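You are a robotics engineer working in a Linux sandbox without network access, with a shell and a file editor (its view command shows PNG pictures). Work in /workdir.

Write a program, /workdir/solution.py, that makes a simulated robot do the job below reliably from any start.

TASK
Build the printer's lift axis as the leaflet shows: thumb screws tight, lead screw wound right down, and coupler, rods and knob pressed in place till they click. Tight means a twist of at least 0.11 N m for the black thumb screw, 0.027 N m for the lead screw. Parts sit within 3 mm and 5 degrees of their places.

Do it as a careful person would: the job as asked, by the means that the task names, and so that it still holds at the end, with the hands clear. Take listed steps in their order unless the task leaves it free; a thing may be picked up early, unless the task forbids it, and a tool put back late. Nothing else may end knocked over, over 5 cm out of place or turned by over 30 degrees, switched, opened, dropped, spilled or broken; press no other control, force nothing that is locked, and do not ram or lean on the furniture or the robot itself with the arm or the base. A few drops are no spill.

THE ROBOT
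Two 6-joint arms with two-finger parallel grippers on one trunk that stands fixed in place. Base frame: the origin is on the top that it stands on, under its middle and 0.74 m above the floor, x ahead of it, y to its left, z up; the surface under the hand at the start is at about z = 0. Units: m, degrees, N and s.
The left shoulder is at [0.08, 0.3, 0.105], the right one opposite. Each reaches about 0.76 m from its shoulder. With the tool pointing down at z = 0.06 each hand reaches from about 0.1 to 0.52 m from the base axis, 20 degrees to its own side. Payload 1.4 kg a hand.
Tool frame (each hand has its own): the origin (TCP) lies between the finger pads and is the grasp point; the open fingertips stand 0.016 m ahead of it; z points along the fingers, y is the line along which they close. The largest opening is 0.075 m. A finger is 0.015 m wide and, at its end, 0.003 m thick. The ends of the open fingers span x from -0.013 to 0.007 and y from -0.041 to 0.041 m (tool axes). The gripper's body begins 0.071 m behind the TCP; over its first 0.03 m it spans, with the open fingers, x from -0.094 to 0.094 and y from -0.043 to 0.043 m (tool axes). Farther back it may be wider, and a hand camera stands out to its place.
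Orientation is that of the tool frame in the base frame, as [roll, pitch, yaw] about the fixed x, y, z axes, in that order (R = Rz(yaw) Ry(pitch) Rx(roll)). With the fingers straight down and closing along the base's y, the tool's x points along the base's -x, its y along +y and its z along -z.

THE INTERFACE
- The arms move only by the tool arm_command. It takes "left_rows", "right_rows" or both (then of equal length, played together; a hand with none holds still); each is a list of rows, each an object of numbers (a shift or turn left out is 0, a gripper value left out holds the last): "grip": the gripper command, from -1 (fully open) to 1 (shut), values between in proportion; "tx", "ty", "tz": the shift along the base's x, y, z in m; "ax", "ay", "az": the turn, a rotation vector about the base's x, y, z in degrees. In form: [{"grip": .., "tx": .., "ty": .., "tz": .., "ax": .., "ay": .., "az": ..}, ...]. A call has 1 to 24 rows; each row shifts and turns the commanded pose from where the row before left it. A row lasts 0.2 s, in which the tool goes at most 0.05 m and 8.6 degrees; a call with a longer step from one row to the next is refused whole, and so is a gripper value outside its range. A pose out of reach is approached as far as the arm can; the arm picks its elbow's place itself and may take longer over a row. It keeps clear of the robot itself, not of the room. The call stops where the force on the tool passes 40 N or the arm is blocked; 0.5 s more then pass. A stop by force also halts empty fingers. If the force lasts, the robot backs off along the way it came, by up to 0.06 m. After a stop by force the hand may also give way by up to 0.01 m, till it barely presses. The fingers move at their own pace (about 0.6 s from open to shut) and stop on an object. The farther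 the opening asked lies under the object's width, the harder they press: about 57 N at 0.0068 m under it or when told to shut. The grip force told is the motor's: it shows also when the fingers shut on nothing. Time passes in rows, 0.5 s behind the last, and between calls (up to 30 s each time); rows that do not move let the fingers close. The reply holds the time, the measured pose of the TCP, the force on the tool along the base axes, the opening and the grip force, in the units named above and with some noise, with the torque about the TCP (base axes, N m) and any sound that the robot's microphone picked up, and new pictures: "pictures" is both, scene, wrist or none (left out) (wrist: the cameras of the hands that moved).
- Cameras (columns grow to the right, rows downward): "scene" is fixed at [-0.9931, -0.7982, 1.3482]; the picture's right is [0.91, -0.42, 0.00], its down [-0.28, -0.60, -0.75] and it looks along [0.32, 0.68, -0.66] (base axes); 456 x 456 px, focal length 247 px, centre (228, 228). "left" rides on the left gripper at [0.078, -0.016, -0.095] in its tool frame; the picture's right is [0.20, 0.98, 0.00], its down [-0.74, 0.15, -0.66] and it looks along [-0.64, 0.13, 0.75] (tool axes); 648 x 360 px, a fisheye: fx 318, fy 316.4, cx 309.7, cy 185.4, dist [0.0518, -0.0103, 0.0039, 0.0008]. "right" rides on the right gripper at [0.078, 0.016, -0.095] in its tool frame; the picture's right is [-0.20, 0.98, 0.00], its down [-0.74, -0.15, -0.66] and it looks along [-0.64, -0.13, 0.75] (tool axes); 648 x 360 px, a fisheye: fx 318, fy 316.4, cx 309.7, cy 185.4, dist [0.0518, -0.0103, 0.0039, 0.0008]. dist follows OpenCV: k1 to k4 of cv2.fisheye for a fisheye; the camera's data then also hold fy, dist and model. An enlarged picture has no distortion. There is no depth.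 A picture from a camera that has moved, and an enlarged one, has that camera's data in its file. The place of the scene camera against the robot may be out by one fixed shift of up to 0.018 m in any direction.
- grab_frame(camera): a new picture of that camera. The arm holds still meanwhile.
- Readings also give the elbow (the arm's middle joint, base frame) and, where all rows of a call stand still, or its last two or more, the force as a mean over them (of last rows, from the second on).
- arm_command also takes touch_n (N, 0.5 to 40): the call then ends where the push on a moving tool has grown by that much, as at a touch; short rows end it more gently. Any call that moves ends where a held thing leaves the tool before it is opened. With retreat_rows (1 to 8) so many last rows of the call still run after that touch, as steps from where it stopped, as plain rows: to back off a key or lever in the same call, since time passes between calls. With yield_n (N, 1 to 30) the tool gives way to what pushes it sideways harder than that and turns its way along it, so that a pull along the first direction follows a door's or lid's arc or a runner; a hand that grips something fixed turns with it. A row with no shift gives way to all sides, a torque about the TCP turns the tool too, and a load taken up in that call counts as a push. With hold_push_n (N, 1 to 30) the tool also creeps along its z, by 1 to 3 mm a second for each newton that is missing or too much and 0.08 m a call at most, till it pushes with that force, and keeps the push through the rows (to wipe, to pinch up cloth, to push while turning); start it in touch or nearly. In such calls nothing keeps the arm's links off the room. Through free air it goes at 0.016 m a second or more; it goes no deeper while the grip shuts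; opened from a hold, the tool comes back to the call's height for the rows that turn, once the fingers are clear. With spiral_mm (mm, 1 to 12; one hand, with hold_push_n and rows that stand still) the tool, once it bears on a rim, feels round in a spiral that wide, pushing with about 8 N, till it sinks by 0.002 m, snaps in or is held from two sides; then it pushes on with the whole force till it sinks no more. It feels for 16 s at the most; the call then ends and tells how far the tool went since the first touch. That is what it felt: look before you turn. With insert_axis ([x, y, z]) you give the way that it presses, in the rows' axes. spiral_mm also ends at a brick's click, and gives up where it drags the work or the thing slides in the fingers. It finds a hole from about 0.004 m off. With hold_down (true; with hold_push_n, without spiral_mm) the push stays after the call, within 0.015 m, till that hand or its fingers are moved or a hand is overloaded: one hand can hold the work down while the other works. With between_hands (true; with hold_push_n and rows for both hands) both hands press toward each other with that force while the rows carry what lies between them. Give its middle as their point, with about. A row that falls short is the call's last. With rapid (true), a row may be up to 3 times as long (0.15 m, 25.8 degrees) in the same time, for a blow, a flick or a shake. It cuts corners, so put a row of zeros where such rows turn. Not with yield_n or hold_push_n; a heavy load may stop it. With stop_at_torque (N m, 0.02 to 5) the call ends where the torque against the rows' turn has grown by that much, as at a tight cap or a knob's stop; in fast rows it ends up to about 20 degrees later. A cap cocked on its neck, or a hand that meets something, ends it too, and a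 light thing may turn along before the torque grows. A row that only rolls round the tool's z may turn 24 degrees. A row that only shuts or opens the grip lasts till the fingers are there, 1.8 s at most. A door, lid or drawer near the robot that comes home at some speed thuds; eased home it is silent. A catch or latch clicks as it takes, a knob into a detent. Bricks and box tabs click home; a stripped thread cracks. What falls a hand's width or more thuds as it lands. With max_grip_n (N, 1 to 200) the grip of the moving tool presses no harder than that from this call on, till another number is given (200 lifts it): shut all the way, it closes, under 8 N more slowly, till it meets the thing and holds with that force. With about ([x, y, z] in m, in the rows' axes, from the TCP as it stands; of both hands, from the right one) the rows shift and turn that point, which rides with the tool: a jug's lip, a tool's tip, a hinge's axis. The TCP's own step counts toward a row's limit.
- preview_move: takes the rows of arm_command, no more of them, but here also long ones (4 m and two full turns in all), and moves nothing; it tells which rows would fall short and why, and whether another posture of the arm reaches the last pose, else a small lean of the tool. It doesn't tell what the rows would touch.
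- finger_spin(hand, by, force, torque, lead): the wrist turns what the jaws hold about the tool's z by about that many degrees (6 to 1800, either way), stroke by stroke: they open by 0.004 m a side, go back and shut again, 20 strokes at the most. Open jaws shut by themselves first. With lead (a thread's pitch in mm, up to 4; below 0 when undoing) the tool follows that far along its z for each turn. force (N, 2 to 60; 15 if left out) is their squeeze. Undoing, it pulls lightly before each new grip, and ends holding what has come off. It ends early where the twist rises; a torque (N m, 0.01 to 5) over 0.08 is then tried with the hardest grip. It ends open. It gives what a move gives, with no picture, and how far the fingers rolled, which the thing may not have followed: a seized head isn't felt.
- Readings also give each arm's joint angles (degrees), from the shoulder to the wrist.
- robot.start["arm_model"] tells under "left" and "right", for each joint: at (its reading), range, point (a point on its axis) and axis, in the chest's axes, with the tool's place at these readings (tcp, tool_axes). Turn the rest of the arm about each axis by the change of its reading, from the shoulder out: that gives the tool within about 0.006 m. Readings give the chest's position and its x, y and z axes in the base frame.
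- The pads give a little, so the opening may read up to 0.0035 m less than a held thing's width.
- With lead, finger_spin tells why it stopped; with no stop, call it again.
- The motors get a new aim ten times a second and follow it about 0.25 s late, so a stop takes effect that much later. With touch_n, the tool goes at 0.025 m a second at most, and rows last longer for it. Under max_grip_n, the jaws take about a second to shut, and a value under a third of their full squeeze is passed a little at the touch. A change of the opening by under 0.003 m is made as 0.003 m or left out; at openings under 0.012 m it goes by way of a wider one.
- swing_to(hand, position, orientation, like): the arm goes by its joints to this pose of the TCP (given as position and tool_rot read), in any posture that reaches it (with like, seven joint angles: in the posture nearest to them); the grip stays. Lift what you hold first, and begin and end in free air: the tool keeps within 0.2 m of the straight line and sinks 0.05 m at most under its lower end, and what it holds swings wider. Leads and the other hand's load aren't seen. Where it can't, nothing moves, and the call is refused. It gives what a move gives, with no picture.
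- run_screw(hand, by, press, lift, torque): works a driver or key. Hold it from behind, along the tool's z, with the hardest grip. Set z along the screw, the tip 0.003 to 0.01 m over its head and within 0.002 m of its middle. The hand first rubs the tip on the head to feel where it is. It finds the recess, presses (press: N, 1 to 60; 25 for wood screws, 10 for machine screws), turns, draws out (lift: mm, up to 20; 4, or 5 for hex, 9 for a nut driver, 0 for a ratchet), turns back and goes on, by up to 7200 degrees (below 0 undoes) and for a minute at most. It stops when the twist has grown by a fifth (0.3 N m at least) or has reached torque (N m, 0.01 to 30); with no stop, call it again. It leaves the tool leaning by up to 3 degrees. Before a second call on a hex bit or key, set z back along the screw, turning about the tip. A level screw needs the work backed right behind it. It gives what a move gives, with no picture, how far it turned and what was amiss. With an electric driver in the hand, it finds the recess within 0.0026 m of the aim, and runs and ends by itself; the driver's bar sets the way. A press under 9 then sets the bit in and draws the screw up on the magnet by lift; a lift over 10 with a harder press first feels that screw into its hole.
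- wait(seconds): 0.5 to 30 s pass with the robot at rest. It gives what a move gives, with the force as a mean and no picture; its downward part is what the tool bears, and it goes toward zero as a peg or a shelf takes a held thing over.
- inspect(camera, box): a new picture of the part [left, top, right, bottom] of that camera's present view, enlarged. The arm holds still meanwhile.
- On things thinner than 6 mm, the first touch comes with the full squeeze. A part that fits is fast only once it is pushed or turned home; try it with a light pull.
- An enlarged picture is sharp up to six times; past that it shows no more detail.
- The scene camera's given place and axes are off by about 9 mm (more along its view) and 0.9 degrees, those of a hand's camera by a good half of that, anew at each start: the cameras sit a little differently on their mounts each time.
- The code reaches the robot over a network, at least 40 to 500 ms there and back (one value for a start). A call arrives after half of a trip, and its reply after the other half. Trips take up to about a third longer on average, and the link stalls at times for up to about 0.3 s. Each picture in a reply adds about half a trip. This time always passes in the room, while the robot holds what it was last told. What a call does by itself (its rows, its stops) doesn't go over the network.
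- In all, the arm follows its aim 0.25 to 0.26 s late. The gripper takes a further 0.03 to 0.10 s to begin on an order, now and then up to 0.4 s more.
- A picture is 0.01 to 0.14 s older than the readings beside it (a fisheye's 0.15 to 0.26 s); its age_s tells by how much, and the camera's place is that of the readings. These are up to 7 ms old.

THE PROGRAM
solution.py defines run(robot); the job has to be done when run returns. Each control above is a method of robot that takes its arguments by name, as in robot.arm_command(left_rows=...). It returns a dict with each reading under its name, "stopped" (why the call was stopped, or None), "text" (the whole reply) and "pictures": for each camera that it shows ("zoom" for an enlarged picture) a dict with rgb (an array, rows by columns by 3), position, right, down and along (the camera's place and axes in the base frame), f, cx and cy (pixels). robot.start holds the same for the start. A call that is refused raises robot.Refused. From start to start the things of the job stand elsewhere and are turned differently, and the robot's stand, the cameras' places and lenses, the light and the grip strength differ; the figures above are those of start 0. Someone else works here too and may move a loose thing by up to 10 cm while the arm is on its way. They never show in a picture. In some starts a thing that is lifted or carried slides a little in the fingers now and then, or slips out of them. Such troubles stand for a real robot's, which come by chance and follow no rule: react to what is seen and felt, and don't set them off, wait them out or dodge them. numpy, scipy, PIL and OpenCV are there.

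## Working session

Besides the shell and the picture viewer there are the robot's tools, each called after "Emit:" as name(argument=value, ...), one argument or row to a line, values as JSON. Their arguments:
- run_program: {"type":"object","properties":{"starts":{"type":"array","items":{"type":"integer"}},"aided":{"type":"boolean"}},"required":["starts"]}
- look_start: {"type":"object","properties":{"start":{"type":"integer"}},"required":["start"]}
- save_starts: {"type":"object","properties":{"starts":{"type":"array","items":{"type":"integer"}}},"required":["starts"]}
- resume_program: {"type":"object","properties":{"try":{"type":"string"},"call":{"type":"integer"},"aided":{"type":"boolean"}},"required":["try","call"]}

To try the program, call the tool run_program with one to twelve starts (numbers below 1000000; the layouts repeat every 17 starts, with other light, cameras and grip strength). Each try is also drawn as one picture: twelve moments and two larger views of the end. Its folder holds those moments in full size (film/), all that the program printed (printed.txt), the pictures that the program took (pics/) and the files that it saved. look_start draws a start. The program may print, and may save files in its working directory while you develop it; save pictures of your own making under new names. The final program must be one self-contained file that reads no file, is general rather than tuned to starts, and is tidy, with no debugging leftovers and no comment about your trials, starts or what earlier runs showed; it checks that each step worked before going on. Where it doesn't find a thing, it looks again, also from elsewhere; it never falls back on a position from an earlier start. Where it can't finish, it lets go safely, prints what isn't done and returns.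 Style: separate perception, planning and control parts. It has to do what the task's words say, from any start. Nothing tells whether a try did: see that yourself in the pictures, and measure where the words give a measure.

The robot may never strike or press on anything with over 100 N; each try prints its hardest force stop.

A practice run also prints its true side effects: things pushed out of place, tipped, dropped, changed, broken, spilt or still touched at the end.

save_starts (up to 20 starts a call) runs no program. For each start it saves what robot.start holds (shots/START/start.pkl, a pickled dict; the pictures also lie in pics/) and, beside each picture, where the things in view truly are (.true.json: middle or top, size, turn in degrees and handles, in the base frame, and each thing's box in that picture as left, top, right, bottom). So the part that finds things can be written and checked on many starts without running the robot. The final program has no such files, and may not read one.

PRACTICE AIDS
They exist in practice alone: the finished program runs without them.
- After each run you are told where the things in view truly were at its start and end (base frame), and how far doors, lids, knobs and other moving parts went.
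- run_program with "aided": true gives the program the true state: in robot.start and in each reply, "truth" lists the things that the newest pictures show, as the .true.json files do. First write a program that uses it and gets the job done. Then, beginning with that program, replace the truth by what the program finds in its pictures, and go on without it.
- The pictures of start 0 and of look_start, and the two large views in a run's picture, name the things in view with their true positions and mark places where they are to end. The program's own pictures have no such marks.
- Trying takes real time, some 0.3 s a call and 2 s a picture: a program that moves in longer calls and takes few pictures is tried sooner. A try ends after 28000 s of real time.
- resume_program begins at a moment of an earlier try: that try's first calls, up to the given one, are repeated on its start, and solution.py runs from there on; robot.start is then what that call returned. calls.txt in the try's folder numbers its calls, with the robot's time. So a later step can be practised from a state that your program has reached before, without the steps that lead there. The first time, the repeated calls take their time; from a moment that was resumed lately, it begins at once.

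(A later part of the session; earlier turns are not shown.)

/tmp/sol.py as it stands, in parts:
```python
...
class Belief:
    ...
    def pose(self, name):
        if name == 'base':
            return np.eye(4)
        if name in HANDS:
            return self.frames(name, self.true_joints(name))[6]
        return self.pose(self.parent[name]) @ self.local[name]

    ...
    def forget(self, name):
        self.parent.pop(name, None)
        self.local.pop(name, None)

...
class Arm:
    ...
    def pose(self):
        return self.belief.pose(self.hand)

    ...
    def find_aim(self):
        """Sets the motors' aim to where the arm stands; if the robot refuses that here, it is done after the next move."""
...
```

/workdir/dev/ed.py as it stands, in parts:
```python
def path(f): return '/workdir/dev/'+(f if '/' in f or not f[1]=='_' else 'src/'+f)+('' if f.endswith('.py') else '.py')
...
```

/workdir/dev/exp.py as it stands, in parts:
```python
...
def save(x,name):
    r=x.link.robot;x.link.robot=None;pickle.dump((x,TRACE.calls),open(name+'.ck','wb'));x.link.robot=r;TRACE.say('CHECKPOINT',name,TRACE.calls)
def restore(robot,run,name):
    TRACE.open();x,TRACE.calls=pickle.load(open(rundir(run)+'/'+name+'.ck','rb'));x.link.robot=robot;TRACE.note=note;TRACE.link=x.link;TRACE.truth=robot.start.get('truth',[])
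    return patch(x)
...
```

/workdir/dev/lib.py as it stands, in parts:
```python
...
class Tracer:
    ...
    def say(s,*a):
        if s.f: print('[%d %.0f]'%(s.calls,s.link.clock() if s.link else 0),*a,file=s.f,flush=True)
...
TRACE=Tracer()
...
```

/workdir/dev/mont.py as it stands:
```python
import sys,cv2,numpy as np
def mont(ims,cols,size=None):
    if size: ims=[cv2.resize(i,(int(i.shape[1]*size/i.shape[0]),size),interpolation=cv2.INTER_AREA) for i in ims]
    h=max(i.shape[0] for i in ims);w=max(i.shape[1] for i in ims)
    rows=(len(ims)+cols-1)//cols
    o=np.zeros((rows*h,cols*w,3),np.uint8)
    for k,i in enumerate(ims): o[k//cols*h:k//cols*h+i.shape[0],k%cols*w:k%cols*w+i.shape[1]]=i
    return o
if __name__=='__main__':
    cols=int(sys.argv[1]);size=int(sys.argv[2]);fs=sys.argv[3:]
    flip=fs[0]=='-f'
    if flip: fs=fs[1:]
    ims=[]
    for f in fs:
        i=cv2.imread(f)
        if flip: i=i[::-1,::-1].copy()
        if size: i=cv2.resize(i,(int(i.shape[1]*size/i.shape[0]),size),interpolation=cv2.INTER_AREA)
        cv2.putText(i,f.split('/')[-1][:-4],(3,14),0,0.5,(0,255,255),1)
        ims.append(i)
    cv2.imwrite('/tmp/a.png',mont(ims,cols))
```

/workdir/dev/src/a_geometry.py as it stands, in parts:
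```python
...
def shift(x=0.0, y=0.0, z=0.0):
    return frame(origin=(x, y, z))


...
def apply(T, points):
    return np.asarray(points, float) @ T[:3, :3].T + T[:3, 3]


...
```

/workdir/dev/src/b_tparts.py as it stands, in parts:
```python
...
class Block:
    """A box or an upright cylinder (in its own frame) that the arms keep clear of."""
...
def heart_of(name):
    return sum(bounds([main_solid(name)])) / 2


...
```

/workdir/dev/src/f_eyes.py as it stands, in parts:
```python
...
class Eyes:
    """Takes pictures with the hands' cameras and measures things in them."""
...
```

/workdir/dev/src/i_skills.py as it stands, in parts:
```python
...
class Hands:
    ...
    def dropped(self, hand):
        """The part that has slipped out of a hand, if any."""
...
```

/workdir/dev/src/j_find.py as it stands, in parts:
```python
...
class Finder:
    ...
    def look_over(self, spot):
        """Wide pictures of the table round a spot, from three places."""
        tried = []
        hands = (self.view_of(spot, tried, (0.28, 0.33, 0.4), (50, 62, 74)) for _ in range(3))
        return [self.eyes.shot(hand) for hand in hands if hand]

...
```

View /tmp/a.png

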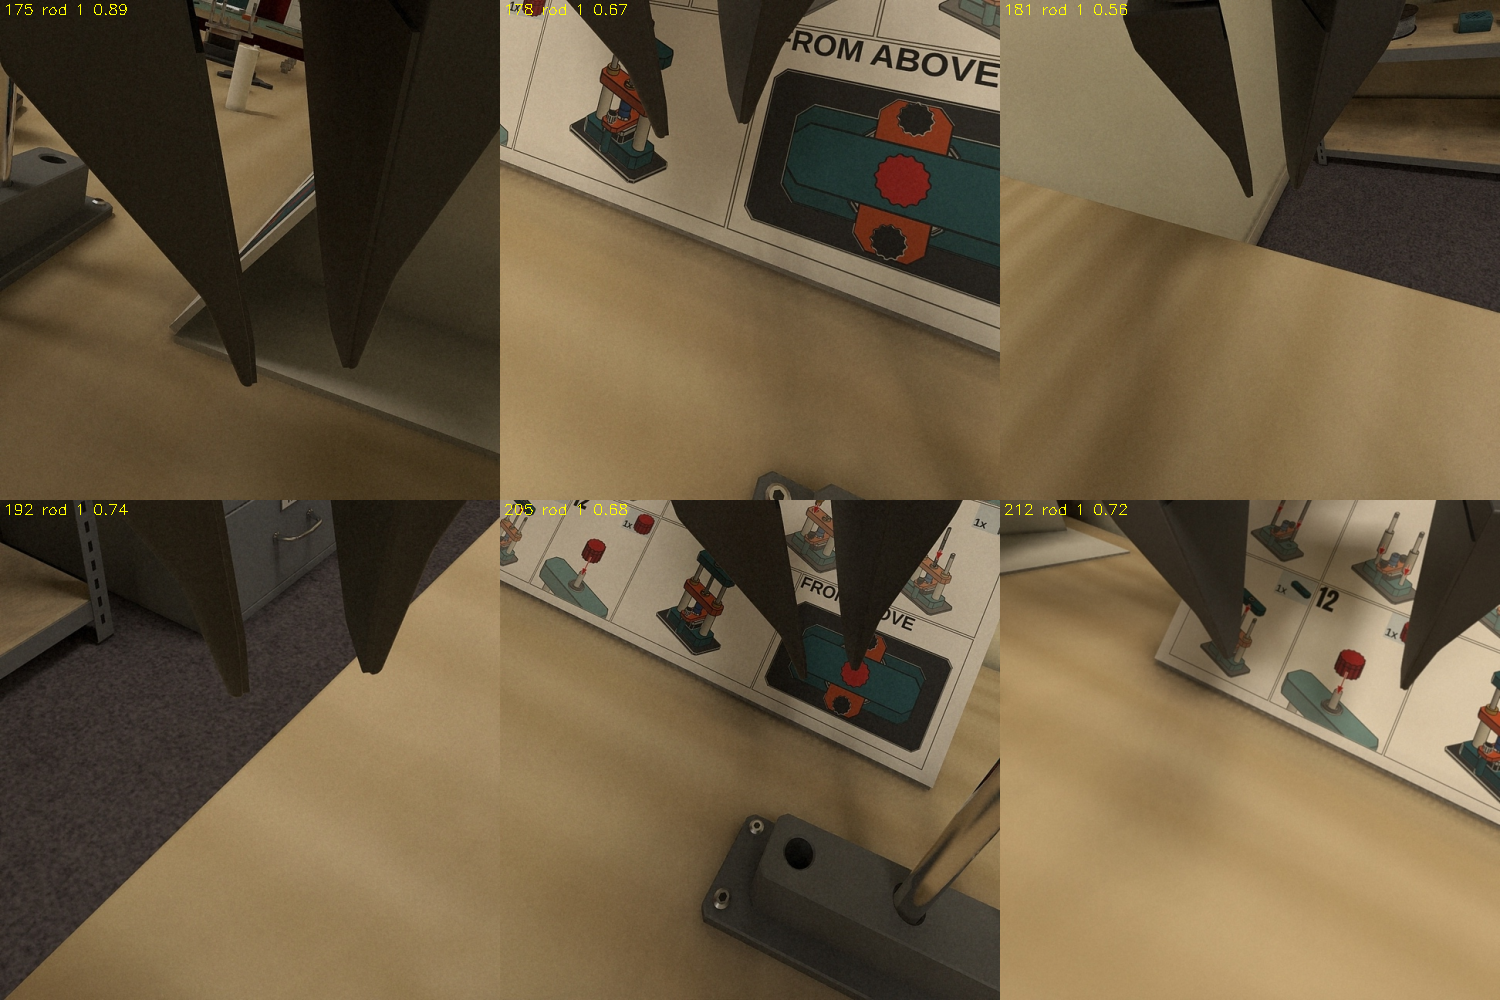

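```bash
cd /workdir/dev; ls ../runs/063_start131/pics | tail -3; ls ../runs/063_start131/*.ck | tail -2
cat > /workdir/solution.py <<'EOF'
import sys; sys.path.insert(0,'/workdir/dev')
from exp import *
import lib
@guarded
def run(robot):
    x=restore(robot,'063_start131','0627')
    shot=Eyes.shot
    def spy(self,hand):
        s=shot(self,hand);cv2.imwrite('shot%04d.jpg'%TRACE.calls,s.view.rgb[::-1,::-1,::-1]);TRACE.say('ROD',[(t['centre'],t['yaw'],t['tilt']) for t in TRACE.truth if t['name']=='guide rod']);return s
    Eyes.shot=spy
    try: x.fit('rod 1')
    except Setback as e:
        TRACE.say('MISHAP',e,x.belief.pose('rod 1').round(3));save(x,'dropped')
        for h in HANDS: x.hands.arms[h].find_aim()
        for h in HANDS:
            n=x.hands.dropped(h)
        last=apply(x.belief.pose('rod 1'),heart_of('rod 1'))*[1,1,0]
        x.belief.forget('rod 1');x.planner.clutter.append(Block(shift(*last),(0.2,0.2,0.065),True))
        x.finder.look_over(last)
EOF
```

```text
995_right.png
997_right.json
997_right.png
../runs/063_start131/0588.ck
../runs/063_start131/0627.ck
```

Emit:
resume_program(
  try="063_start131",
  call=627,
  aided=true,
)

```text
start 131: the program ran to its end; ended at 1387 s after 39 calls; force stops 0; side effects: none; picture: runs/064_start131/film.png
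truly, at the start (base frame, m): axis foot middle [0.292, -0.062, 0.023], turned -71.0 degrees; lift motor middle [0.427, -0.01, 0.03], turned 23.0 degrees; motor strap middle [0.223, 0.102, 0.004], turned -78.0 degrees; stop sleeve middle [0.334, 0.166, 0.03], turned 111.0 degrees; stop sleeve middle [0.408, 0.241, 0.03], turned 136.0 degrees; brass bushing middle [0.263, 0.207, 0.012], turned 90.0 degrees; lift carriage middle [0.249, -0.215, 0.01], turned 137.0 degrees; top block middle [0.26, -0.348, 0.009], turned 64.0 degrees; black thumb screw middle [0.453, -0.262, 0.009], turned 38.0 degrees; guide rod middle [0.412, -0.136, 0.09], turned 90.0 degrees; black thumb screw middle [0.445, -0.309, 0.009], turned 90.0 degrees; guide rod middle [0.412, -0.178, 0.09], turned 90.0 degrees; shaft coupler middle [0.312, 0.073, 0.01], turned 65.0 degrees; lead screw middle [0.412, -0.22, 0.073], turned 90.0 degrees; jog knob middle [0.319, 0.119, 0.009], turned 175.0 degrees; filament drive wheel middle [0.38, 0.372, 0.009], turned 90.0 degrees
truly, at the end (base frame, m): axis foot middle [0.292, -0.061, 0.023], turned -71.0 degrees; lift motor middle [0.293, -0.061, 0.038], turned 19.0 degrees; motor strap middle [0.292, -0.062, 0.05], turned -71.0 degrees; stop sleeve middle [0.334, 0.166, 0.03], turned 111.0 degrees; brass bushing middle [0.187, -0.097, 0.012], turned -12.0 degrees; stop sleeve middle [0.408, 0.241, 0.03], turned 136.0 degrees; brass bushing middle [0.263, 0.207, 0.012], turned 90.0 degrees; lift carriage middle [0.249, -0.215, 0.01], turned 137.0 degrees; top block middle [0.26, -0.348, 0.009], turned 64.0 degrees; black thumb screw middle [0.322, -0.051, 0.053], turned 37.0 degrees; guide rod middle [0.279, -0.022, 0.093], turned 123.0 degrees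; black thumb screw middle [0.263, -0.072, 0.053], turned -124.0 degrees; shaft coupler middle [0.293, -0.061, 0.069], turned -159.0 degrees; jog knob middle [0.32, 0.12, 0.009], turned 175.0 degrees; output bearing middle [0.317, 0.372, 0.004], turned 90.0 degrees; filament drive wheel middle [0.38, 0.372, 0.009], turned 90.0 degrees
```

```bash
cd /workdir/dev; ls ../runs/063_start131/pics | grep png | sort -n | awk 'NR%25==0' | tr '\n' ' '; ls ../runs/063_start131/pics | wc -l; sed -n '646,662p' ../runs/063_start131/calls.txt | tr '\n' ';'; cat ../runs/063_start131/pics/997_right.json | head -c 600
```

```text
053_left.png 120_zoom.png 204_zoom.png 301_zoom.png 401_zoom.png 574_zoom.png 683_zoom.png 755_zoom.png 806_zoom.png 853_left.png 913_left.png 963_zoom.png 1015_left.png 1061_zoom.png 1106_right.png 1161_zoom.png 1218_zoom.png 1261_right.png 1307_zoom.png 1347_zoom.png 1397_zoom.png 1445_left.png 1489_right.png 1540_zoom.png 1595_zoom.png 1636_zoom.png 1679_zoom.png 1724_right.png 1776_zoom.png 1833_right.png 1880_zoom.png 1928_right.png 1975_zoom.png 2025_left.png 2076_right.png 2121_zoom.png 2178_zoom.png 2222_zoom.png 2266_zoom.png 2322_zoom.png 2366_zoom.png 2410_right.png 2463_left.png 2508_zoom.png 2551_zoom.png 2594_right.png 2304
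646 1357.3 s arm_command;647 1358.4 s swing_to;648 1359.5 s swing_to;649 1361.4 s wait;650 1362.7 s arm_command;651 1368.4 s arm_command;652 1370.7 s arm_command;653 1373.1 s arm_command;654 1373.5 s grab_frame;655 1378.8 s arm_command;656 1379.1 s grab_frame;657 1382.6 s arm_command;658 1382.9 s grab_frame;659 1387.8 s arm_command;660 1389.5 s arm_command;661 1390.0 s inspect;662 1391.0 s grab_frame;{"position": [0.3133, -0.516, 0.3589], "right": [0.08, -0.9955, -0.0518], "down": [-0.9946, -0.0831, 0.0622], "along": [-0.0661, 0.0464, -0.9967], "f": 318.0, "cx": 309.7, "cy": 185.4, "fy": 316.4, "dist": [0.0518, -0.0103, 0.0039, 0.0008], "model": "fisheye", "age_s": 0.206}
```

```bash
cd /workdir/dev; python3 - <<'E'
from lib import *
import glob
num=lambda f:int(f.split('/')[-1].split('_')[0])
fs=sorted([f for f in glob.glob('/workdir/runs/063_start131/pics/*.png') if 'zoom' not in f and num(f)>=600],key=num)
print([num(f) for f in fs[:12]])
cv2.imwrite('/tmp/a.png',mont([cv2.imread(f)[::-1,::-1].copy() for f in fs[:6]],2,None))
E
```

```text
[712, 714, 716, 721, 725, 730, 733, 736, 739, 742, 744, 747]
```

View /tmp/a.png

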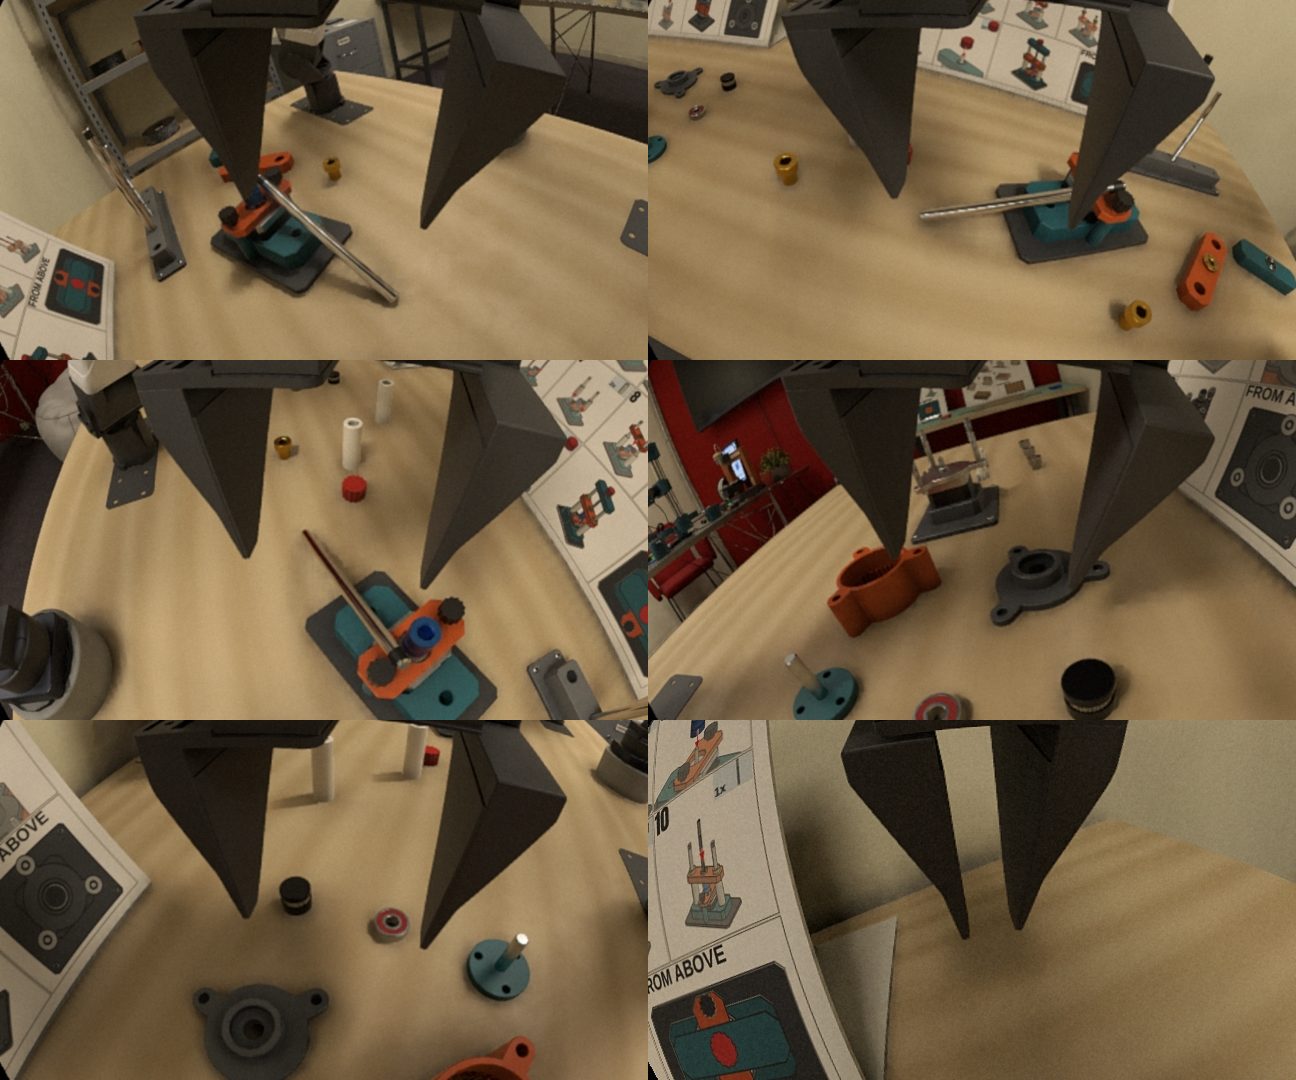

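```bash
cd /workdir/dev; cat src/f_map.py; cat src/f_eyes.py
```

```text
def shades(view):
    """For each pixel of a wide picture, how much it looks like the table's wood and like each material."""
    tones = view.tones(view.smooth)
    red, blue, light = np.moveaxis(tones, -1, 0)
    woody = step(0.085 - np.abs(red), 0.02) * step(0.1 - np.abs(blue), 0.025) * step(0.13 - blue + red, 0.025)
    light = light - np.percentile(light[woody >= min(0.5, woody.max())], 65)
    found = {colour: likeness(colour, tones) for colour in ('teal', 'blue', 'gold')}
    warm, redder = likeness('red', tones), step(blue + 0.2, 0.08)
    plain = np.clip(1 - warm - sum(found.values()), 0, 1)
    dark, neutral = step(-0.75 - light, 0.15), step(blue - red - 0.12, 0.03)
    return {**found, 'red': warm * redder, 'orange': warm * (1 - redder), 'wood': woody * step(light + 0.95, 0.12),
            'dark': plain * dark, 'white': plain * neutral * step(light + 0.45, 0.1), 'grey': plain * np.maximum(neutral, dark)}


class TableMap:
    """What several wide pictures agree on, over a grid on the table."""

    CELL = 0.0025

    def __init__(self, belief, shots, known):
        low, high = (-0.04, -0.62), (0.68, 0.62)
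        self.low, self.views, self.levels = np.array(low), [], {}
        self.grid = np.stack(np.meshgrid(*(np.arange(a, b, self.CELL) for a, b in zip(low, high)), indexing='ij'), -1)
        for shot in shots:
            to_camera = inverse(belief.camera_then(shot.hand, *shot.readings[shot.hand][:2])[0])
            maps = shades(shot.view)
            seen = self.open_pixels(belief, shot, to_camera, known)
            self.views.append((shot.view, to_camera, np.stack([255 * seen * m for m in (1, *maps.values())], -1).astype(np.uint8)))
        self.colours = list(maps)

    @staticmethod
    def open_pixels(belief, shot, to_camera, known):
        """The pixels of a shot that neither the robot nor a known part covers."""
        view, seen = shot.view, np.ones(shot.view.rgb.shape[:2], np.uint8)

        def cover(points):
            if (points[:, 2] > 0.01).all():
                ways = (points[:, None] + np.linspace(0, 1, 4)[:, None, None, None] * (points - points[:, None])).reshape(-1, 3)
                cv2.fillConvexPoly(seen, cv2.convexHull(np.rint(view.project(ways)).astype(np.int32)), 0)

        for hand in HANDS:
            frames = to_camera @ belief.camera_then(hand, *shot.readings[hand][:2])[1]
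            for side, first in itertools.product((-1, 1), range(len(FINGER_SECTIONS) - 1)):
                cover(apply(frames[6], finger_corners(shot.readings[hand][2], side, FINGER_SECTIONS[first:first + 2])))
            centres, radii = arm_balls(frames, hand_balls(hand))
            first = len(hand_balls(hand)) * (hand == shot.hand)
            for centre, radius in zip(centres[first:], radii[first:]):
                cover(centre + 1.25 * radius * BALL_POINTS)
        for name in known:
            for solid in shape_of(name):
                rim = solid.outline[::max(1, len(solid.outline) // 9)]
                cover(apply(to_camera @ belief.pose(name), [(*p, z) for p in rim for z in (solid.z0, solid.z1)]))
        return cv2.erode(seen, np.ones((5, 5), np.uint8)).astype(np.float32)

    def votes(self, points):
        """For points in the room: in how many pictures each is seen, and in how many it has each colour."""
        total = 0.0
        for view, to_camera, layers in self.views:
            local = apply(to_camera, points)
            pixels = np.rint(view.project(local)).astype(int)
            usable = view.holds(pixels, 1) & (local[..., 2] > 0.04)
            weight = usable * np.clip((0.75 - np.linalg.norm(local, axis=-1)) / 0.25, 0, 1)
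            pixels *= usable[..., None]
            total = total + (weight / 255)[..., None].astype(np.float32) * layers[pixels[..., 1], pixels[..., 0]]
        return total[..., 0], dict(zip(self.colours, np.moveaxis(total[..., 1:], -1, 0)))

    def level(self, height):
        height = round(height / 0.004) * 0.004
        if height not in self.levels:
            self.levels[height] = self.votes(np.dstack([self.grid, np.full(self.grid.shape[:2], height)]))
        return self.levels[height]

    def candidates(self, name, rests, least_merit):
        """Merits and poses of the places where a part may rest in one of some ways, best first."""
        main, best = main_solid(name), np.zeros(self.grid.shape[:2], np.float32)
        broad = [solid for solid in shape_of(name) if np.ptp(solid.outline[:, 0]) > 0.8 * np.ptp(main.outline[:, 0])]
        poses, choice = [], np.zeros(best.shape, int)
        for rest in rests:
            low, high = np.sort(apply(rest, np.outer([broad[0].z0, broad[-1].z1], Z))[:, 2])
            top = apply(rest, corners_of([main]))[:, 2].max() if symmetry_of(name) else 0.0 if is_lying(rest) else high
            height = max(top - 0.005, high - 0.005, (low + high) / 2)
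            seen, votes = self.level(height)
            own = sum(votes[colour] for colour in LOOKS.get(kind_of(name), [main.colour])) / (seen + 0.3)
            bare = np.minimum(1, (votes['wood'] + 0.2) / (0.4 * seen + 0.2))
            for yaw in yaws_of(name, rest, 7.5 if main.z1 - main.z0 > 0.1 or symmetry_of(name) else 22.5):
                inside, ring = self.stencil(name, turn(Z, yaw) @ rest, height)
                merit = cv2.filter2D(own, -1, inside - 0.7 * ring) + 0.6 * (cv2.filter2D(bare, -1, ring) - 1)
                choice[merit > best], best = len(poses), np.maximum(best, merit)
                poses.append(turn(Z, yaw) @ rest)
        peaks = np.argwhere((best > least_merit) & (best == cv2.dilate(best, np.ones((11, 11)))))
        found = [(float(best[i, j]), shift(*self.grid[i, j]) @ poses[choice[i, j]]) for i, j in peaks]
        return sorted(found, key=lambda candidate: -candidate[0])

    def stencil(self, name, pose, height):
        """Weights for the cells within a part's main body, and for a ring round the part."""
        cells = int((reach_of(name) + 0.01) / self.CELL)
        span = self.CELL * np.arange(-cells, cells + 1)
        points = np.array(list(itertools.product(span, span, [height])))
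        blocks = blocks_of(name, pose)
        inside = np.min([block.distance(points) for block in blocks], 0) < -0.001
        gap = np.min([block.distance(np.c_[points[:, :2], np.full(len(points), block.pose[2, 3])]) for block in blocks], 0)
        return [(mask / mask.sum()).reshape(len(span), -1).astype(np.float32) for mask in (inside, (gap > 0.003) & (gap < 0.009))]

    def ends(self):
        """Where the table ends to the right and to the left."""
        seen, votes = self.level(0.004)
        wood = (votes['wood'] > 0.3 * seen)[np.abs(self.grid[:, 0, 0] - 0.22) < 0.12]
        return self.grid[0, wood.mean(0) > 0.3, 1][[0, -1]]

    def heights(self):
        """How high things may stand on each cell: till a picture shows wood through the room above it; and how high they are hollow."""
        seen, votes = self.level(0.004)
        wood, (first, last) = votes['wood'] > 0.3 * seen, self.ends()
        within = (first + 0.025 < self.grid[..., 1]) & (self.grid[..., 1] < last - 0.025)
        standing = ((seen > 0.9) | (self.grid[..., 0] > 0.56)) & ~wood & within
        standing = cv2.morphologyEx(standing.astype(np.uint8), cv2.MORPH_OPEN, np.ones((3, 3))) > 0
        heights = 0.012 * standing
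        for height in np.arange(0.012, 0.28, 0.01):
            count, colours = self.votes(np.c_[self.grid[standing], np.full(standing.sum(), height)])
            blind = (count < 0.5) & (self.grid[standing][:, 0] < 0.35)
            standing[standing] = (colours['wood'] < np.maximum(0.7, 0.2 * count)) & ~blind
            heights[standing] = height + 0.01
        limits, hollows = self.leaflet_slopes(heights > 0)
        return np.minimum(cv2.morphologyEx(heights, cv2.MORPH_CLOSE, np.ones((5, 5))), limits), hollows

    def leaflet_slopes(self, covered):
        """The greatest height on each cell that the leaflets have, which lean back from their front edges,
        and the height up to which they are hollow at their open sides."""
        seen, votes = self.level(0.004)
        limits, hollows = np.full(covered.shape, np.inf), np.zeros(covered.shape)
        paper = cv2.morphologyEx(covered.astype(np.uint8), cv2.MORPH_OPEN, np.ones((31, 31)))
        count, labels = cv2.connectedComponents(paper)
        for label in range(1, count):
            sheet = labels == label
            if votes['white'][sheet].sum() > 0.4 * seen[sheet].sum():
                sheet = covered & (cv2.dilate(sheet.astype(np.uint8), np.ones((9, 41))) > 0)
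                fronts = np.where(sheet, self.grid[..., 0], 9.0).min(0)
                behind = self.grid[..., 0] - cv2.erode(fronts, np.ones((21, 1)))[:, 0]
                limits[sheet] = np.maximum(0.02, 0.03 + 2.4 * behind)[sheet]
                sides = sheet & (cv2.erode(cv2.dilate(sheet.astype(np.uint8), np.ones((1, 11))), np.ones((1, 81))) == 0)
                hollows[sides] = 1.96 * behind[sides] - 0.03
        return limits, hollows


LOOKS = {'motor': ['grey'], 'stand': ['grey'], 'rod': ['grey'], 'lead screw': ['grey'], 'carriage': ['orange', 'red', 'gold'],
         'strap': ['orange', 'red']}
BALL_POINTS = unit([p for p in itertools.product((-1, 0, 1), repeat=3) if sum(map(abs, p)) in (1, 3)])


def picture_pose(picture):
    axes = np.array([picture['right'], picture['down'], picture['along']], float).T
    return frame(Rotation.from_matrix(axes).as_matrix(), picture['position'])


def table_tint(rgb):
    """The tones of the table's wood under a camera's colour cast."""
    tones = tones_of(cv2.blur(rgb, (5, 5)))[::4, ::4].reshape(-1, 3)
    wood = (tones[:, 0] > 0.05) & (tones[:, 0] < 0.45) & (tones[:, 1] < -0.25) & (tones[:, 1] > -0.8) & (tones[:, 2] > 3.8)
    return np.median(tones[wood, :2], 0) if wood.sum() > 50 else np.array([0.22, -0.45])


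# A finger's silhouette as its camera sees it: ends (x, y from the pad, z) in mm, side, samples.
FINGER_EDGES = [((4.9, 3.12, 15.1), (4.9, 7.54, -9.3), 1, 18), ((4.9, 7.54, -9.3), (4.9, 23.6, -47.7), 1, 26),
                ((4.9, 23.6, -47.7), (4.9, 23.4, -56.0), 1, 4), ((3.9, 0, 16.6), (-7.1, 0, 16.6), -1, 8),
                ((-7.1, 0, 16.6), (-36.4, 1.7, -14.4), -1, 22), ((-36.4, 1.7, -14.4), (-57.5, 3.0, -39.4), -1, 12)]


def finger_outline(opening, T):
    points, tangents, inside_first = [], [], []
    for side in (1, -1):
        for *ends, outward, count in FINGER_EDGES:
            a, b = ((np.array(end) * MM + [0, opening / 2, 0]) * [1, side, 1] for end in ends)
            p, t = along_line(a, b, norm(b - a) / count)
            across = np.cross(apply(T, p), t @ T[:3, :3].T) @ T[:3, :3]
            points.append(p)
            tangents.append(t)
            inside_first.append(across[:, 1] * side * outward > 0)
    first = np.concatenate(inside_first)
    return Outline(np.vstack(points), np.vstack(tangents), np.where(first, 'dark', ''),
                   np.where(first, '', 'dark'), np.zeros(len(first)), np.ones(len(first)))


class Shot:
    """A wide picture with the readings of both arms at that time."""

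    def __init__(self, hand, view, belief, link):
        self.hand, self.view = hand, view
        self.readings = {side: (belief.reading[side].copy(), belief.play[side].copy(), link.opening(side)) for side in HANDS}


def ring_strengths(view, face, radii):
    """How plain an edge runs round the middle of a flat face, at each of these radii."""
    around, across = np.radians(np.arange(0, 360, 6)), np.arange(-0.6, 0.61, 0.15) * MM
    radius = np.add.outer(radii, across).reshape(-1, 1)
    points = np.stack(np.broadcast_arrays(radius * np.cos(around), radius * np.sin(around), 0.0), -1)
    light = np.log(view.sample(view.project(apply(face, points))) + 12).reshape(len(radii), len(across), -1, 3)
    return np.percentile(np.linalg.norm(light[:, 4:] - light[:, :-4], axis=-1).max(1), 40, axis=1)


def end_face(name, pose):
    """The frame of the end of a part that is turned to the camera, and whether that is its top; None if it is seen edge on."""
    is_top = inverse(pose)[2, 3] > 0
    face = pose @ shift(*top_of(name) * is_top)
    return (face, is_top) if abs(unit(inverse(face)[:3, 3])[2]) > 0.3 else None


def shows_wrong_end(view, name, pose):
    """Whether the bore of the knob, or the nut or bearing of a bar, shows that it lies the other way up than at this pose."""
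    end = name in ('knob', *BARS) and end_face(name, pose)
    if not end:
        return False
    face, is_top = end
    ring = view.project(apply(face, along_circle((0, 0), 7.7 * MM, 0, 1)[0]))
    if not view.holds(ring).all():
        return False
    if name == 'knob':
        return is_top and ring_strengths(view, face, np.array([4.4]) * MM)[0] > 0.17
    return (likeness(main_solid(name).colour, view.tones(view.sample(ring))).mean() > 0.5) == is_top


def shaft_light(view, pose, heights, bodies):
    """The brightness of a rod or the lead screw in stripes (rows) at these heights along it, and where it can be seen."""
    around = np.radians(heading(inverse(pose)[:3, 3]) + np.arange(-50, 51, 10))[:, None]
    points = apply(pose, np.stack(np.broadcast_arrays(3.8 * MM * np.cos(around), 3.8 * MM * np.sin(around), heights), -1))
    pixels = view.project(points)
    seen = trace(bodies, unit(points.reshape(-1, 3)))[0].reshape(points.shape[:2]) > np.linalg.norm(points, axis=-1) - 0.002
    return np.log(view.sample(pixels).mean(-1) + 10), seen & view.holds(pixels)


def ripple_strengths(heights, light, seen):
    """How plain the ripple of the lead screw's thread is at these heights along it; NaN where it is hidden."""
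    window = (int(round(RIPPLE / (heights[1] - heights[0]))), 1)
    wave = light * np.exp(2j * np.pi * heights / RIPPLE)
    strength = np.hypot(*(cv2.blur(cv2.blur(part, window), window) for part in (wave.real.copy(), wave.imag.copy())))
    seen = cv2.erode(seen.astype(np.uint8), np.ones((3, 2 * window[0])))
    return np.where(seen.sum(0) > 2, (strength * seen).sum(0) / np.maximum(seen.sum(0), 1), np.nan)


LEAST_SAMPLES = 18


class Eyes:
    """Takes pictures with the hands' cameras and measures things in them."""

    def __init__(self, link, belief):
        self.link, self.belief = link, belief
        self.tint, self.lens = {}, {}
        for hand in HANDS:
            picture = link.robot.start['pictures'][hand]
            self.tint[hand] = table_tint(picture['rgb'])
            self.lens[hand] = View(picture, self.tint[hand])
            mount = inverse(link.read_pose(hand)) @ picture_pose(picture)
            belief.put(camera_of(hand), hand, mount, spread(4, 0.45))
            belief.constrain('base', hand, link.read_pose(hand), np.linalg.inv(spread(9, 90)))

    def wide(self, hand):
        return View(self.link.picture(hand), self.tint[hand])

    def shot(self, hand):
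        return Shot(hand, self.wide(hand), self.belief, self.link)

    def close(self, hand, points):
        """An enlarged picture that holds these points of the camera's frame, or None."""
< truncated lines 266-349 >
...     return views, sorted(trials, key=lambda trial: -trial[0])

    def remeasure(self, name, change, doubt, views, first, least_support):
        """Changes a part's pose in the belief and measures it from there in each view, that of one hand first."""
        self.belief.reframe(name, change)
        self.belief.loosen(name, doubt)
        return [self.measure(hand, name, view, least_support) for hand, view, _ in sorted(views, key=lambda view: view[0] != first)]

    def hunt(self, hands, name, doubt):
        """Fits a part from many poses within a doubt, in all the cameras, and keeps the best."""
        views, trials = self.guesses(hands, name, doubt)
        for merit, change, first in trials[:3]:
            TRACE('hunt', name=name, merit=merit, change=(to_twist(change) * [1e3, 1e3, 1e3, 57.3, 57.3, 57.3]).round(1))
            before = self.belief.snapshot()
            results = self.remeasure(name, change, doubt / 4, views, first, 0.5)
            if merit > 0.5 and True in results and (False not in results or merit > 0.65):
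                return True
            self.belief.go_back(before)
        return False

    def track_held(self, hands, name, doubts, wary):
        """Measures a part that may have slid in the fingers by a little or by much; tells whether its pose is sure."""
        self.belief.loosen(name, doubts[0])
        before, held = self.belief.snapshot(), self.belief.local[name]
        results = [self.measure(hand, name, least_support=0.38 if is_long(name) and self.belief.parent[name] == hand else 0.55)
                   for hand in hands]
        change = inverse(held) @ self.belief.local[name]
        if False not in results and not wary and norm(change[:3, 3]) < 0.003 and lean_of(change) < 2 and not self.slippage(name):
            return True
        outcomes = [self.belief.snapshot()]
        self.belief.go_back(before)
        views, trials = self.guesses(hands, name, doubts[1])
        for hand, _, _ in views:
            for _, change, _ in [trial for trial in trials if trial[2] == hand][:3]:
                before = self.belief.snapshot()
                self.remeasure(name, change, doubts[1] / 9, views, hand, 0.3)
                outcomes.append(self.belief.snapshot())
                self.belief.go_back(before)
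        merits = []
        for outcome in outcomes:
            self.belief.go_back(outcome)
            merits.append(self.agreement(name, views) - 0.04 * bool(merits))
        TRACE('held', name=name, merits=np.round(merits, 2), changes=[(to_twist(inverse(held) @ o['local'][name]) * [1e3, 1e3, 1e3, 57.3, 57.3, 57.3]).round().astype(int).tolist() for o in outcomes])
        self.belief.go_back(outcomes[int(np.argmax(merits))])
        slipped = self.slippage(name)
        if slipped:
            return all(self.remeasure(name, shift(z=-slipped), doubts[1] / 9, [(hand, None, None) for hand in hands], hands[0], 0.4))
        return max(merits) > 0.4

    def slippage(self, name):
        """How much lower than the belief has it a long part hangs in the fingers; 0 if that is little."""
        hand = self.belief.parent[name]
        if name == 'lead screw':
            drop = -(self.thread_rise(hand, name, -0.062, 0.02) or 0.0)
            return drop * (abs(drop) > 0.0035)
        view = is_long(name) and self.framed(hand, name)
        if not view:
            return 0.0
        outline_at, pinch = self.outliner(hand, name), apply(inverse(self.belief.local[name]), PINCH)
        drops = np.arange(-0.012, top_of(name)[2] - pinch[2] + 0.003, 0.003)
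        fits = [self.trial(hand, name, view, outline_at, shift(z=-drop), spread([0.3, 0.3, 1.5], [0.2, 1, 0.1], pinch + drop * Z), 0.0)
                for drop in drops]
        found = np.array([(fit.support - 0.4) * fit.samples for fit in fits])
        TRACE('slippage', name=name, found=found.round().astype(int).tolist())
        return drops[found.argmax()] * (found.max() > found[np.abs(drops) < 0.004].max(initial=-99) + 5)

    def agreement(self, name, views):
        """How well a part's believed pose suits all these views together."""
        fits = [self.trial(hand, name, view, outline_at, np.eye(4), spread(0.1, 0.1), 0.0) for hand, view, outline_at in views]
        return sum(fit.support * fit.samples for fit in fits) / (15 + sum(fit.samples for fit in fits))

    def trial(self, hand, name, view, outline_at, change, doubt, unsure=1.0):
        """Fits a part as if it stood changed from where the belief has it, and leaves the belief as it is."""
        pose, _, covariance = self.belief.relative(camera_of(hand), name)
        return self.fitted(hand, name, view, outline_at, pose @ change, unsure * carried(inverse(change), covariance) + doubt)

    def fitted(self, hand, name, view, outline_at, guess, prior):
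        """A fit of a part's edges; that of a loose part counts less if it can't be right."""
        fit = fit_edges(view, outline_at, guess, prior, roughness_of(name))
        if self.belief.parent.get(name) == 'base':
            if shows_wrong_end(view, name, fit.pose) or kind_of(name) == 'screw' and self.intrudes(hand, name, fit.pose):
                fit.support *= 0.4
        return fit

    def intrudes(self, hand, name, pose):
        """Whether a part at this pose in a camera would reach into another."""
        balls = part_balls(name)
        centres = apply(self.belief.pose(camera_of(hand)) @ pose, balls[:, :3])
        return any((block.distance(centres) - balls[:, 3]).min() < -0.0035 for block in self.belief.blocks(name))

    def identify(self, hand, name, rests, least_support):
        """Finds in which of some ways a part rests, where the belief holds only the spot under its heart."""
        spot, reach = self.belief.relative(camera_of(hand), name)[0], reach_of(name) + 0.008
        tallest = max(apply(rest, corners_of(shape_of(name)))[:, 2].max() for rest in rests)
        view = self.close(hand, apply(spot, np.array(list(itertools.product((-1, 1), (-1, 1), (0, 1)))) * [reach, reach, tallest]))
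        if view is None:
            return False
        outline_at = self.outliner(hand, name)
        trials = self.resting_trials(hand, name, view, outline_at, rests, [(0, 0)])
        if 0.2 < trials[0][0] < 0.85 and reach < 0.04:
            trials += self.resting_trials(hand, name, view, outline_at, rests, np.array([(9, 0), (-9, 0), (0, 9), (0, -9)]) * MM)
            trials.sort(key=lambda trial: -trial[0])
        if 0.2 < trials[0][0] < 0.65 and len(rests) > 1:
            trials += self.leaning_trials(hand, name, view, outline_at, [change for _, change, _ in trials[:5]])
        TRACE('identify', name=name, merits=sorted([(round(t[0], 2), round(lean_of(t[1])), round(yaw_of(t[1]))) for t in trials])[::-1][:4])
        merit, change, doubt = max(trials, key=lambda trial: trial[0])
        self.belief.reframe(name, change)
        self.belief.loosen(name, doubt)
        return merit > least_support - 0.15 and self.measure(hand, name, view, least_support)

    def resting_trials(self, hand, name, view, outline_at, rests, offsets):
        """Fits of a part in these ways of resting, begun so far from its spot: merit, pose and doubt, best first."""
        spot, trials = self.belief.relative(camera_of(hand), name)[0], []
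        for rest, offset in itertools.product(rests, offsets):
            yaws = yaws_of(name, rest, 30)
            doubt = carried(inverse(rest), spread(0.1, [0.1, 0.1, 13 if len(yaws) > 1 else 0.1]))
            doubt += spread(0.1, [0.1, 2 * is_lying(rest) + 0.1, 0.1], heart_of(name))
            for yaw in yaws:
                fit = self.trial(hand, name, view, outline_at, on_table(*offset, yaw) @ rest, doubt)
                found = inverse(spot) @ fit.pose
                place = apply(found, heart_of(name))[:2] * any(offset)
                turned = yaw_of(found @ inverse(rest)) if len(yaws) > 1 else 0.0
                trials.append((fit.merit() - 0.06 * (lean_of(rest) > 150), on_table(*place, turned) @ rest, doubt / 3))
        return sorted(trials, key=lambda trial: -trial[0])

    def leaning_trials(self, hand, name, view, outline_at, changes):
        """Fits of a part that may be propped up on something, near these ways of resting."""
        spot, heart, trials = self.belief.relative(camera_of(hand), name)[0], shift(*heart_of(name)), []
        for change, tip in itertools.product(changes, ((X, 14), (X, -14), (Y, 14), (Y, -14))):
            guess = shift(z=0.004) @ change @ heart @ frame(change[:3, :3].T @ turn(*tip)[:3, :3] @ change[:3, :3]) @ inverse(heart)
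            fit = self.trial(hand, name, view, outline_at, guess, spread(3, 8, heart_of(name)))
            if fit.merit() > 0.62:
                trials.append((fit.merit() - 0.12, inverse(spot) @ fit.pose, spread(2, 3, heart_of(name))))
        return trials

    def orient_stand(self, hand, view, holes):
        """Turns the stand in the belief so that its wide holes lie at the end where the rods are."""
        stand, fingers = self.belief.relative(camera_of(hand), 'stand')[0], self.surroundings(hand, 'stand')[1]
        outline_at = lambda T: visible_outline(shape_of('rod'), T, 0.003, [(shape_of('stand'), stand)], fingers)
        ways = [np.eye(4), turn(Z, 180)]
        fits = [[fit_edges(view, outline_at, stand @ way @ hole, LOOSE_IN_HOLE) for hole in holes] for way in ways]
        TRACE('orient', merits=[[(round(fit.support, 2), fit.samples) for fit in these] for these in fits])
        self.belief.reframe('stand', ways[int(np.argmax([sum((fit.support - 0.35) * fit.samples for fit in these) for these in fits]))])

    def read_bore(self, hand, name):
        """Looks into an end of the coupler: whether its wide bore is at the upper end of its frame; None if unclear."""
        end = end_face(name, self.belief.relative(camera_of(hand), name)[0])
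        view = end and self.framed(hand, name)
        if not view:
            return None
        narrow, wide = ring_strengths(view, end[0], np.array([3.5, 5.0]) * MM)
        TRACE('bore', narrow=narrow, wide=wide)
        if max(narrow, wide) < 0.17 or 0.45 < wide / narrow < 0.8:
            return None
        return bool((wide > 0.6 * narrow) == end[1])

    def read_shaft(self, hand, name, heights):
        """The light on a long part at heights along it and where it can be seen, or None."""
        view, (others, fingers) = self.framed(hand, name, np.outer(heights[::50], Z)), self.surroundings(hand, name)
        return view and shaft_light(view, self.belief.relative(camera_of(hand), name)[0], heights, others + fingers)

    def read_thread(self, hand, name, heights):
        shaft = self.read_shaft(hand, name, heights)
        return shaft and ripple_strengths(heights, *shaft)

    def band_is_high(self, hand, name):
        """Whether a rod's dark band lies at the upper end of its frame; None if unclear."""
        shaft = self.read_shaft(hand, name, np.arange(0, top_of(name)[2], 0.0002))
        if shaft is None:
            return None
        light = np.where(shaft[1].mean(0) > 0.7, np.percentile(shaft[0], 85, axis=0), np.nan)
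        stretches = np.lib.stride_tricks.sliding_window_view(light, 20).max(1) - np.nanmedian(np.r_[light, 4.0])
        low, high = stretches[:60].min(), stretches[-60:].min()
        TRACE('band', low=low, high=high)
        return bool(high == np.fmin(low, high)) if np.fmin(low, high) < -0.6 and not abs(low - high) < 0.4 else None

    def thread_rise(self, hand, name, least, most):
        """How much higher the lead screw's thread ends than the belief has it; None if that can't be seen."""
        rises = np.arange(least, most, 0.0001)
        strength = self.read_thread(hand, name, THREAD_END + rises)
        if strength is None or np.isfinite(strength).sum() < 200:
            return None
        level = 0.35 * np.nanpercentile(strength, 88)
        end = int(np.cumsum(np.nan_to_num(np.clip(strength / level - 1, -1, 1))).argmax())
        below, above = strength[max(0, end - 60):end - 10], strength[end + 15:end + 65]
        TRACE('thread', rise=rises[end] * 1e3, level=level, below=below.sum() / 50, above=above.sum() / 50)
        return rises[end] if len(below) == len(above) == 50 and below.mean() > 3 * above.mean() else None

    def thread_is_low(self, hand, name):
        """Whether the lead screw's thread lies at the lower end of its frame; None if unclear."""
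        strength = self.read_thread(hand, name, np.arange(0, top_of(name)[2], 0.0001))
        low, high = (np.nan, np.nan) if strength is None else (strength[50:350].mean(), strength[-350:-50].mean())
        return bool(low > high) if max(low, high) > 2.5 * min(low, high) else None

    def ends_as_thought(self, hand, name):
        return {'coupler': self.read_bore, 'rod': self.band_is_high, 'lead screw': self.thread_is_low}[kind_of(name)](hand, name)

    def teal_patches(self, hand, view):
        """Rays to the teal patches of a wide picture that are as large as the foot, largest first."""
        teal = likeness('teal', view.tones(cv2.blur(view.smooth, (3, 3)))) > 0.5
        _, _, stats, centres = cv2.connectedComponentsWithStats(teal.astype(np.uint8))
        camera, rays = self.belief.pose(camera_of(hand)), view.rays(centres[1:])
        falling = -rays @ camera[2, :3]
        distances = (camera[2, 3] - 0.02) / np.maximum(falling, 1e-3)
        areas = stats[1:, 4] * (distances / view.focal[0]) ** 2 * (falling > 0.5)
        return [rays[i] * distances[i] for i in np.argsort(-areas)[:2] if 0.003 < areas[i] < 0.02]

    def spot_foot(self, hand, view):
        """Finds the foot in a wide picture while the arm's errors are not yet known."""
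        camera = camera_of(hand)
        for patch in self.teal_patches(hand, view):
            before, new = self.belief.snapshot(), 'foot' not in self.belief.local
            if new:
                self.belief.put('foot', 'base', shift(*apply(self.belief.pose(camera), patch)[:2]), spread([80, 80, 0.1], 0.05))
            T = self.belief.relative(camera, 'foot')[0]
            sight, miss = unit(patch @ T[:3, :3]), unit(patch) * norm(apply(T, 0.02 * Z)) - apply(T, 0.02 * Z)
            if norm(miss) < 0.09:
                across = np.zeros((6, 6))
                across[:3, :3] = (np.eye(3) - np.outer(sight, sight)) / 0.005 ** 2
                self.belief.constrain(camera, 'foot', moved(T, miss), across)
                if self.identify(hand, 'foot', [np.eye(4)], 0.62) if new else self.measure(hand, 'foot', least_support=0.62):
                    return True
            self.belief.go_back(before)
        return False

    def measure_fingers(self, hand):
        opening = self.link.opening(hand)
        T = inverse(self.belief.local[camera_of(hand)])
        view = self.close(hand, apply(T, finger_outline(opening, T).points * [1, 1.15, 1] + [0, 0, 0.006]))
        return self.fit(hand, hand, view, lambda T: finger_outline(opening, T), 0.5)
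```

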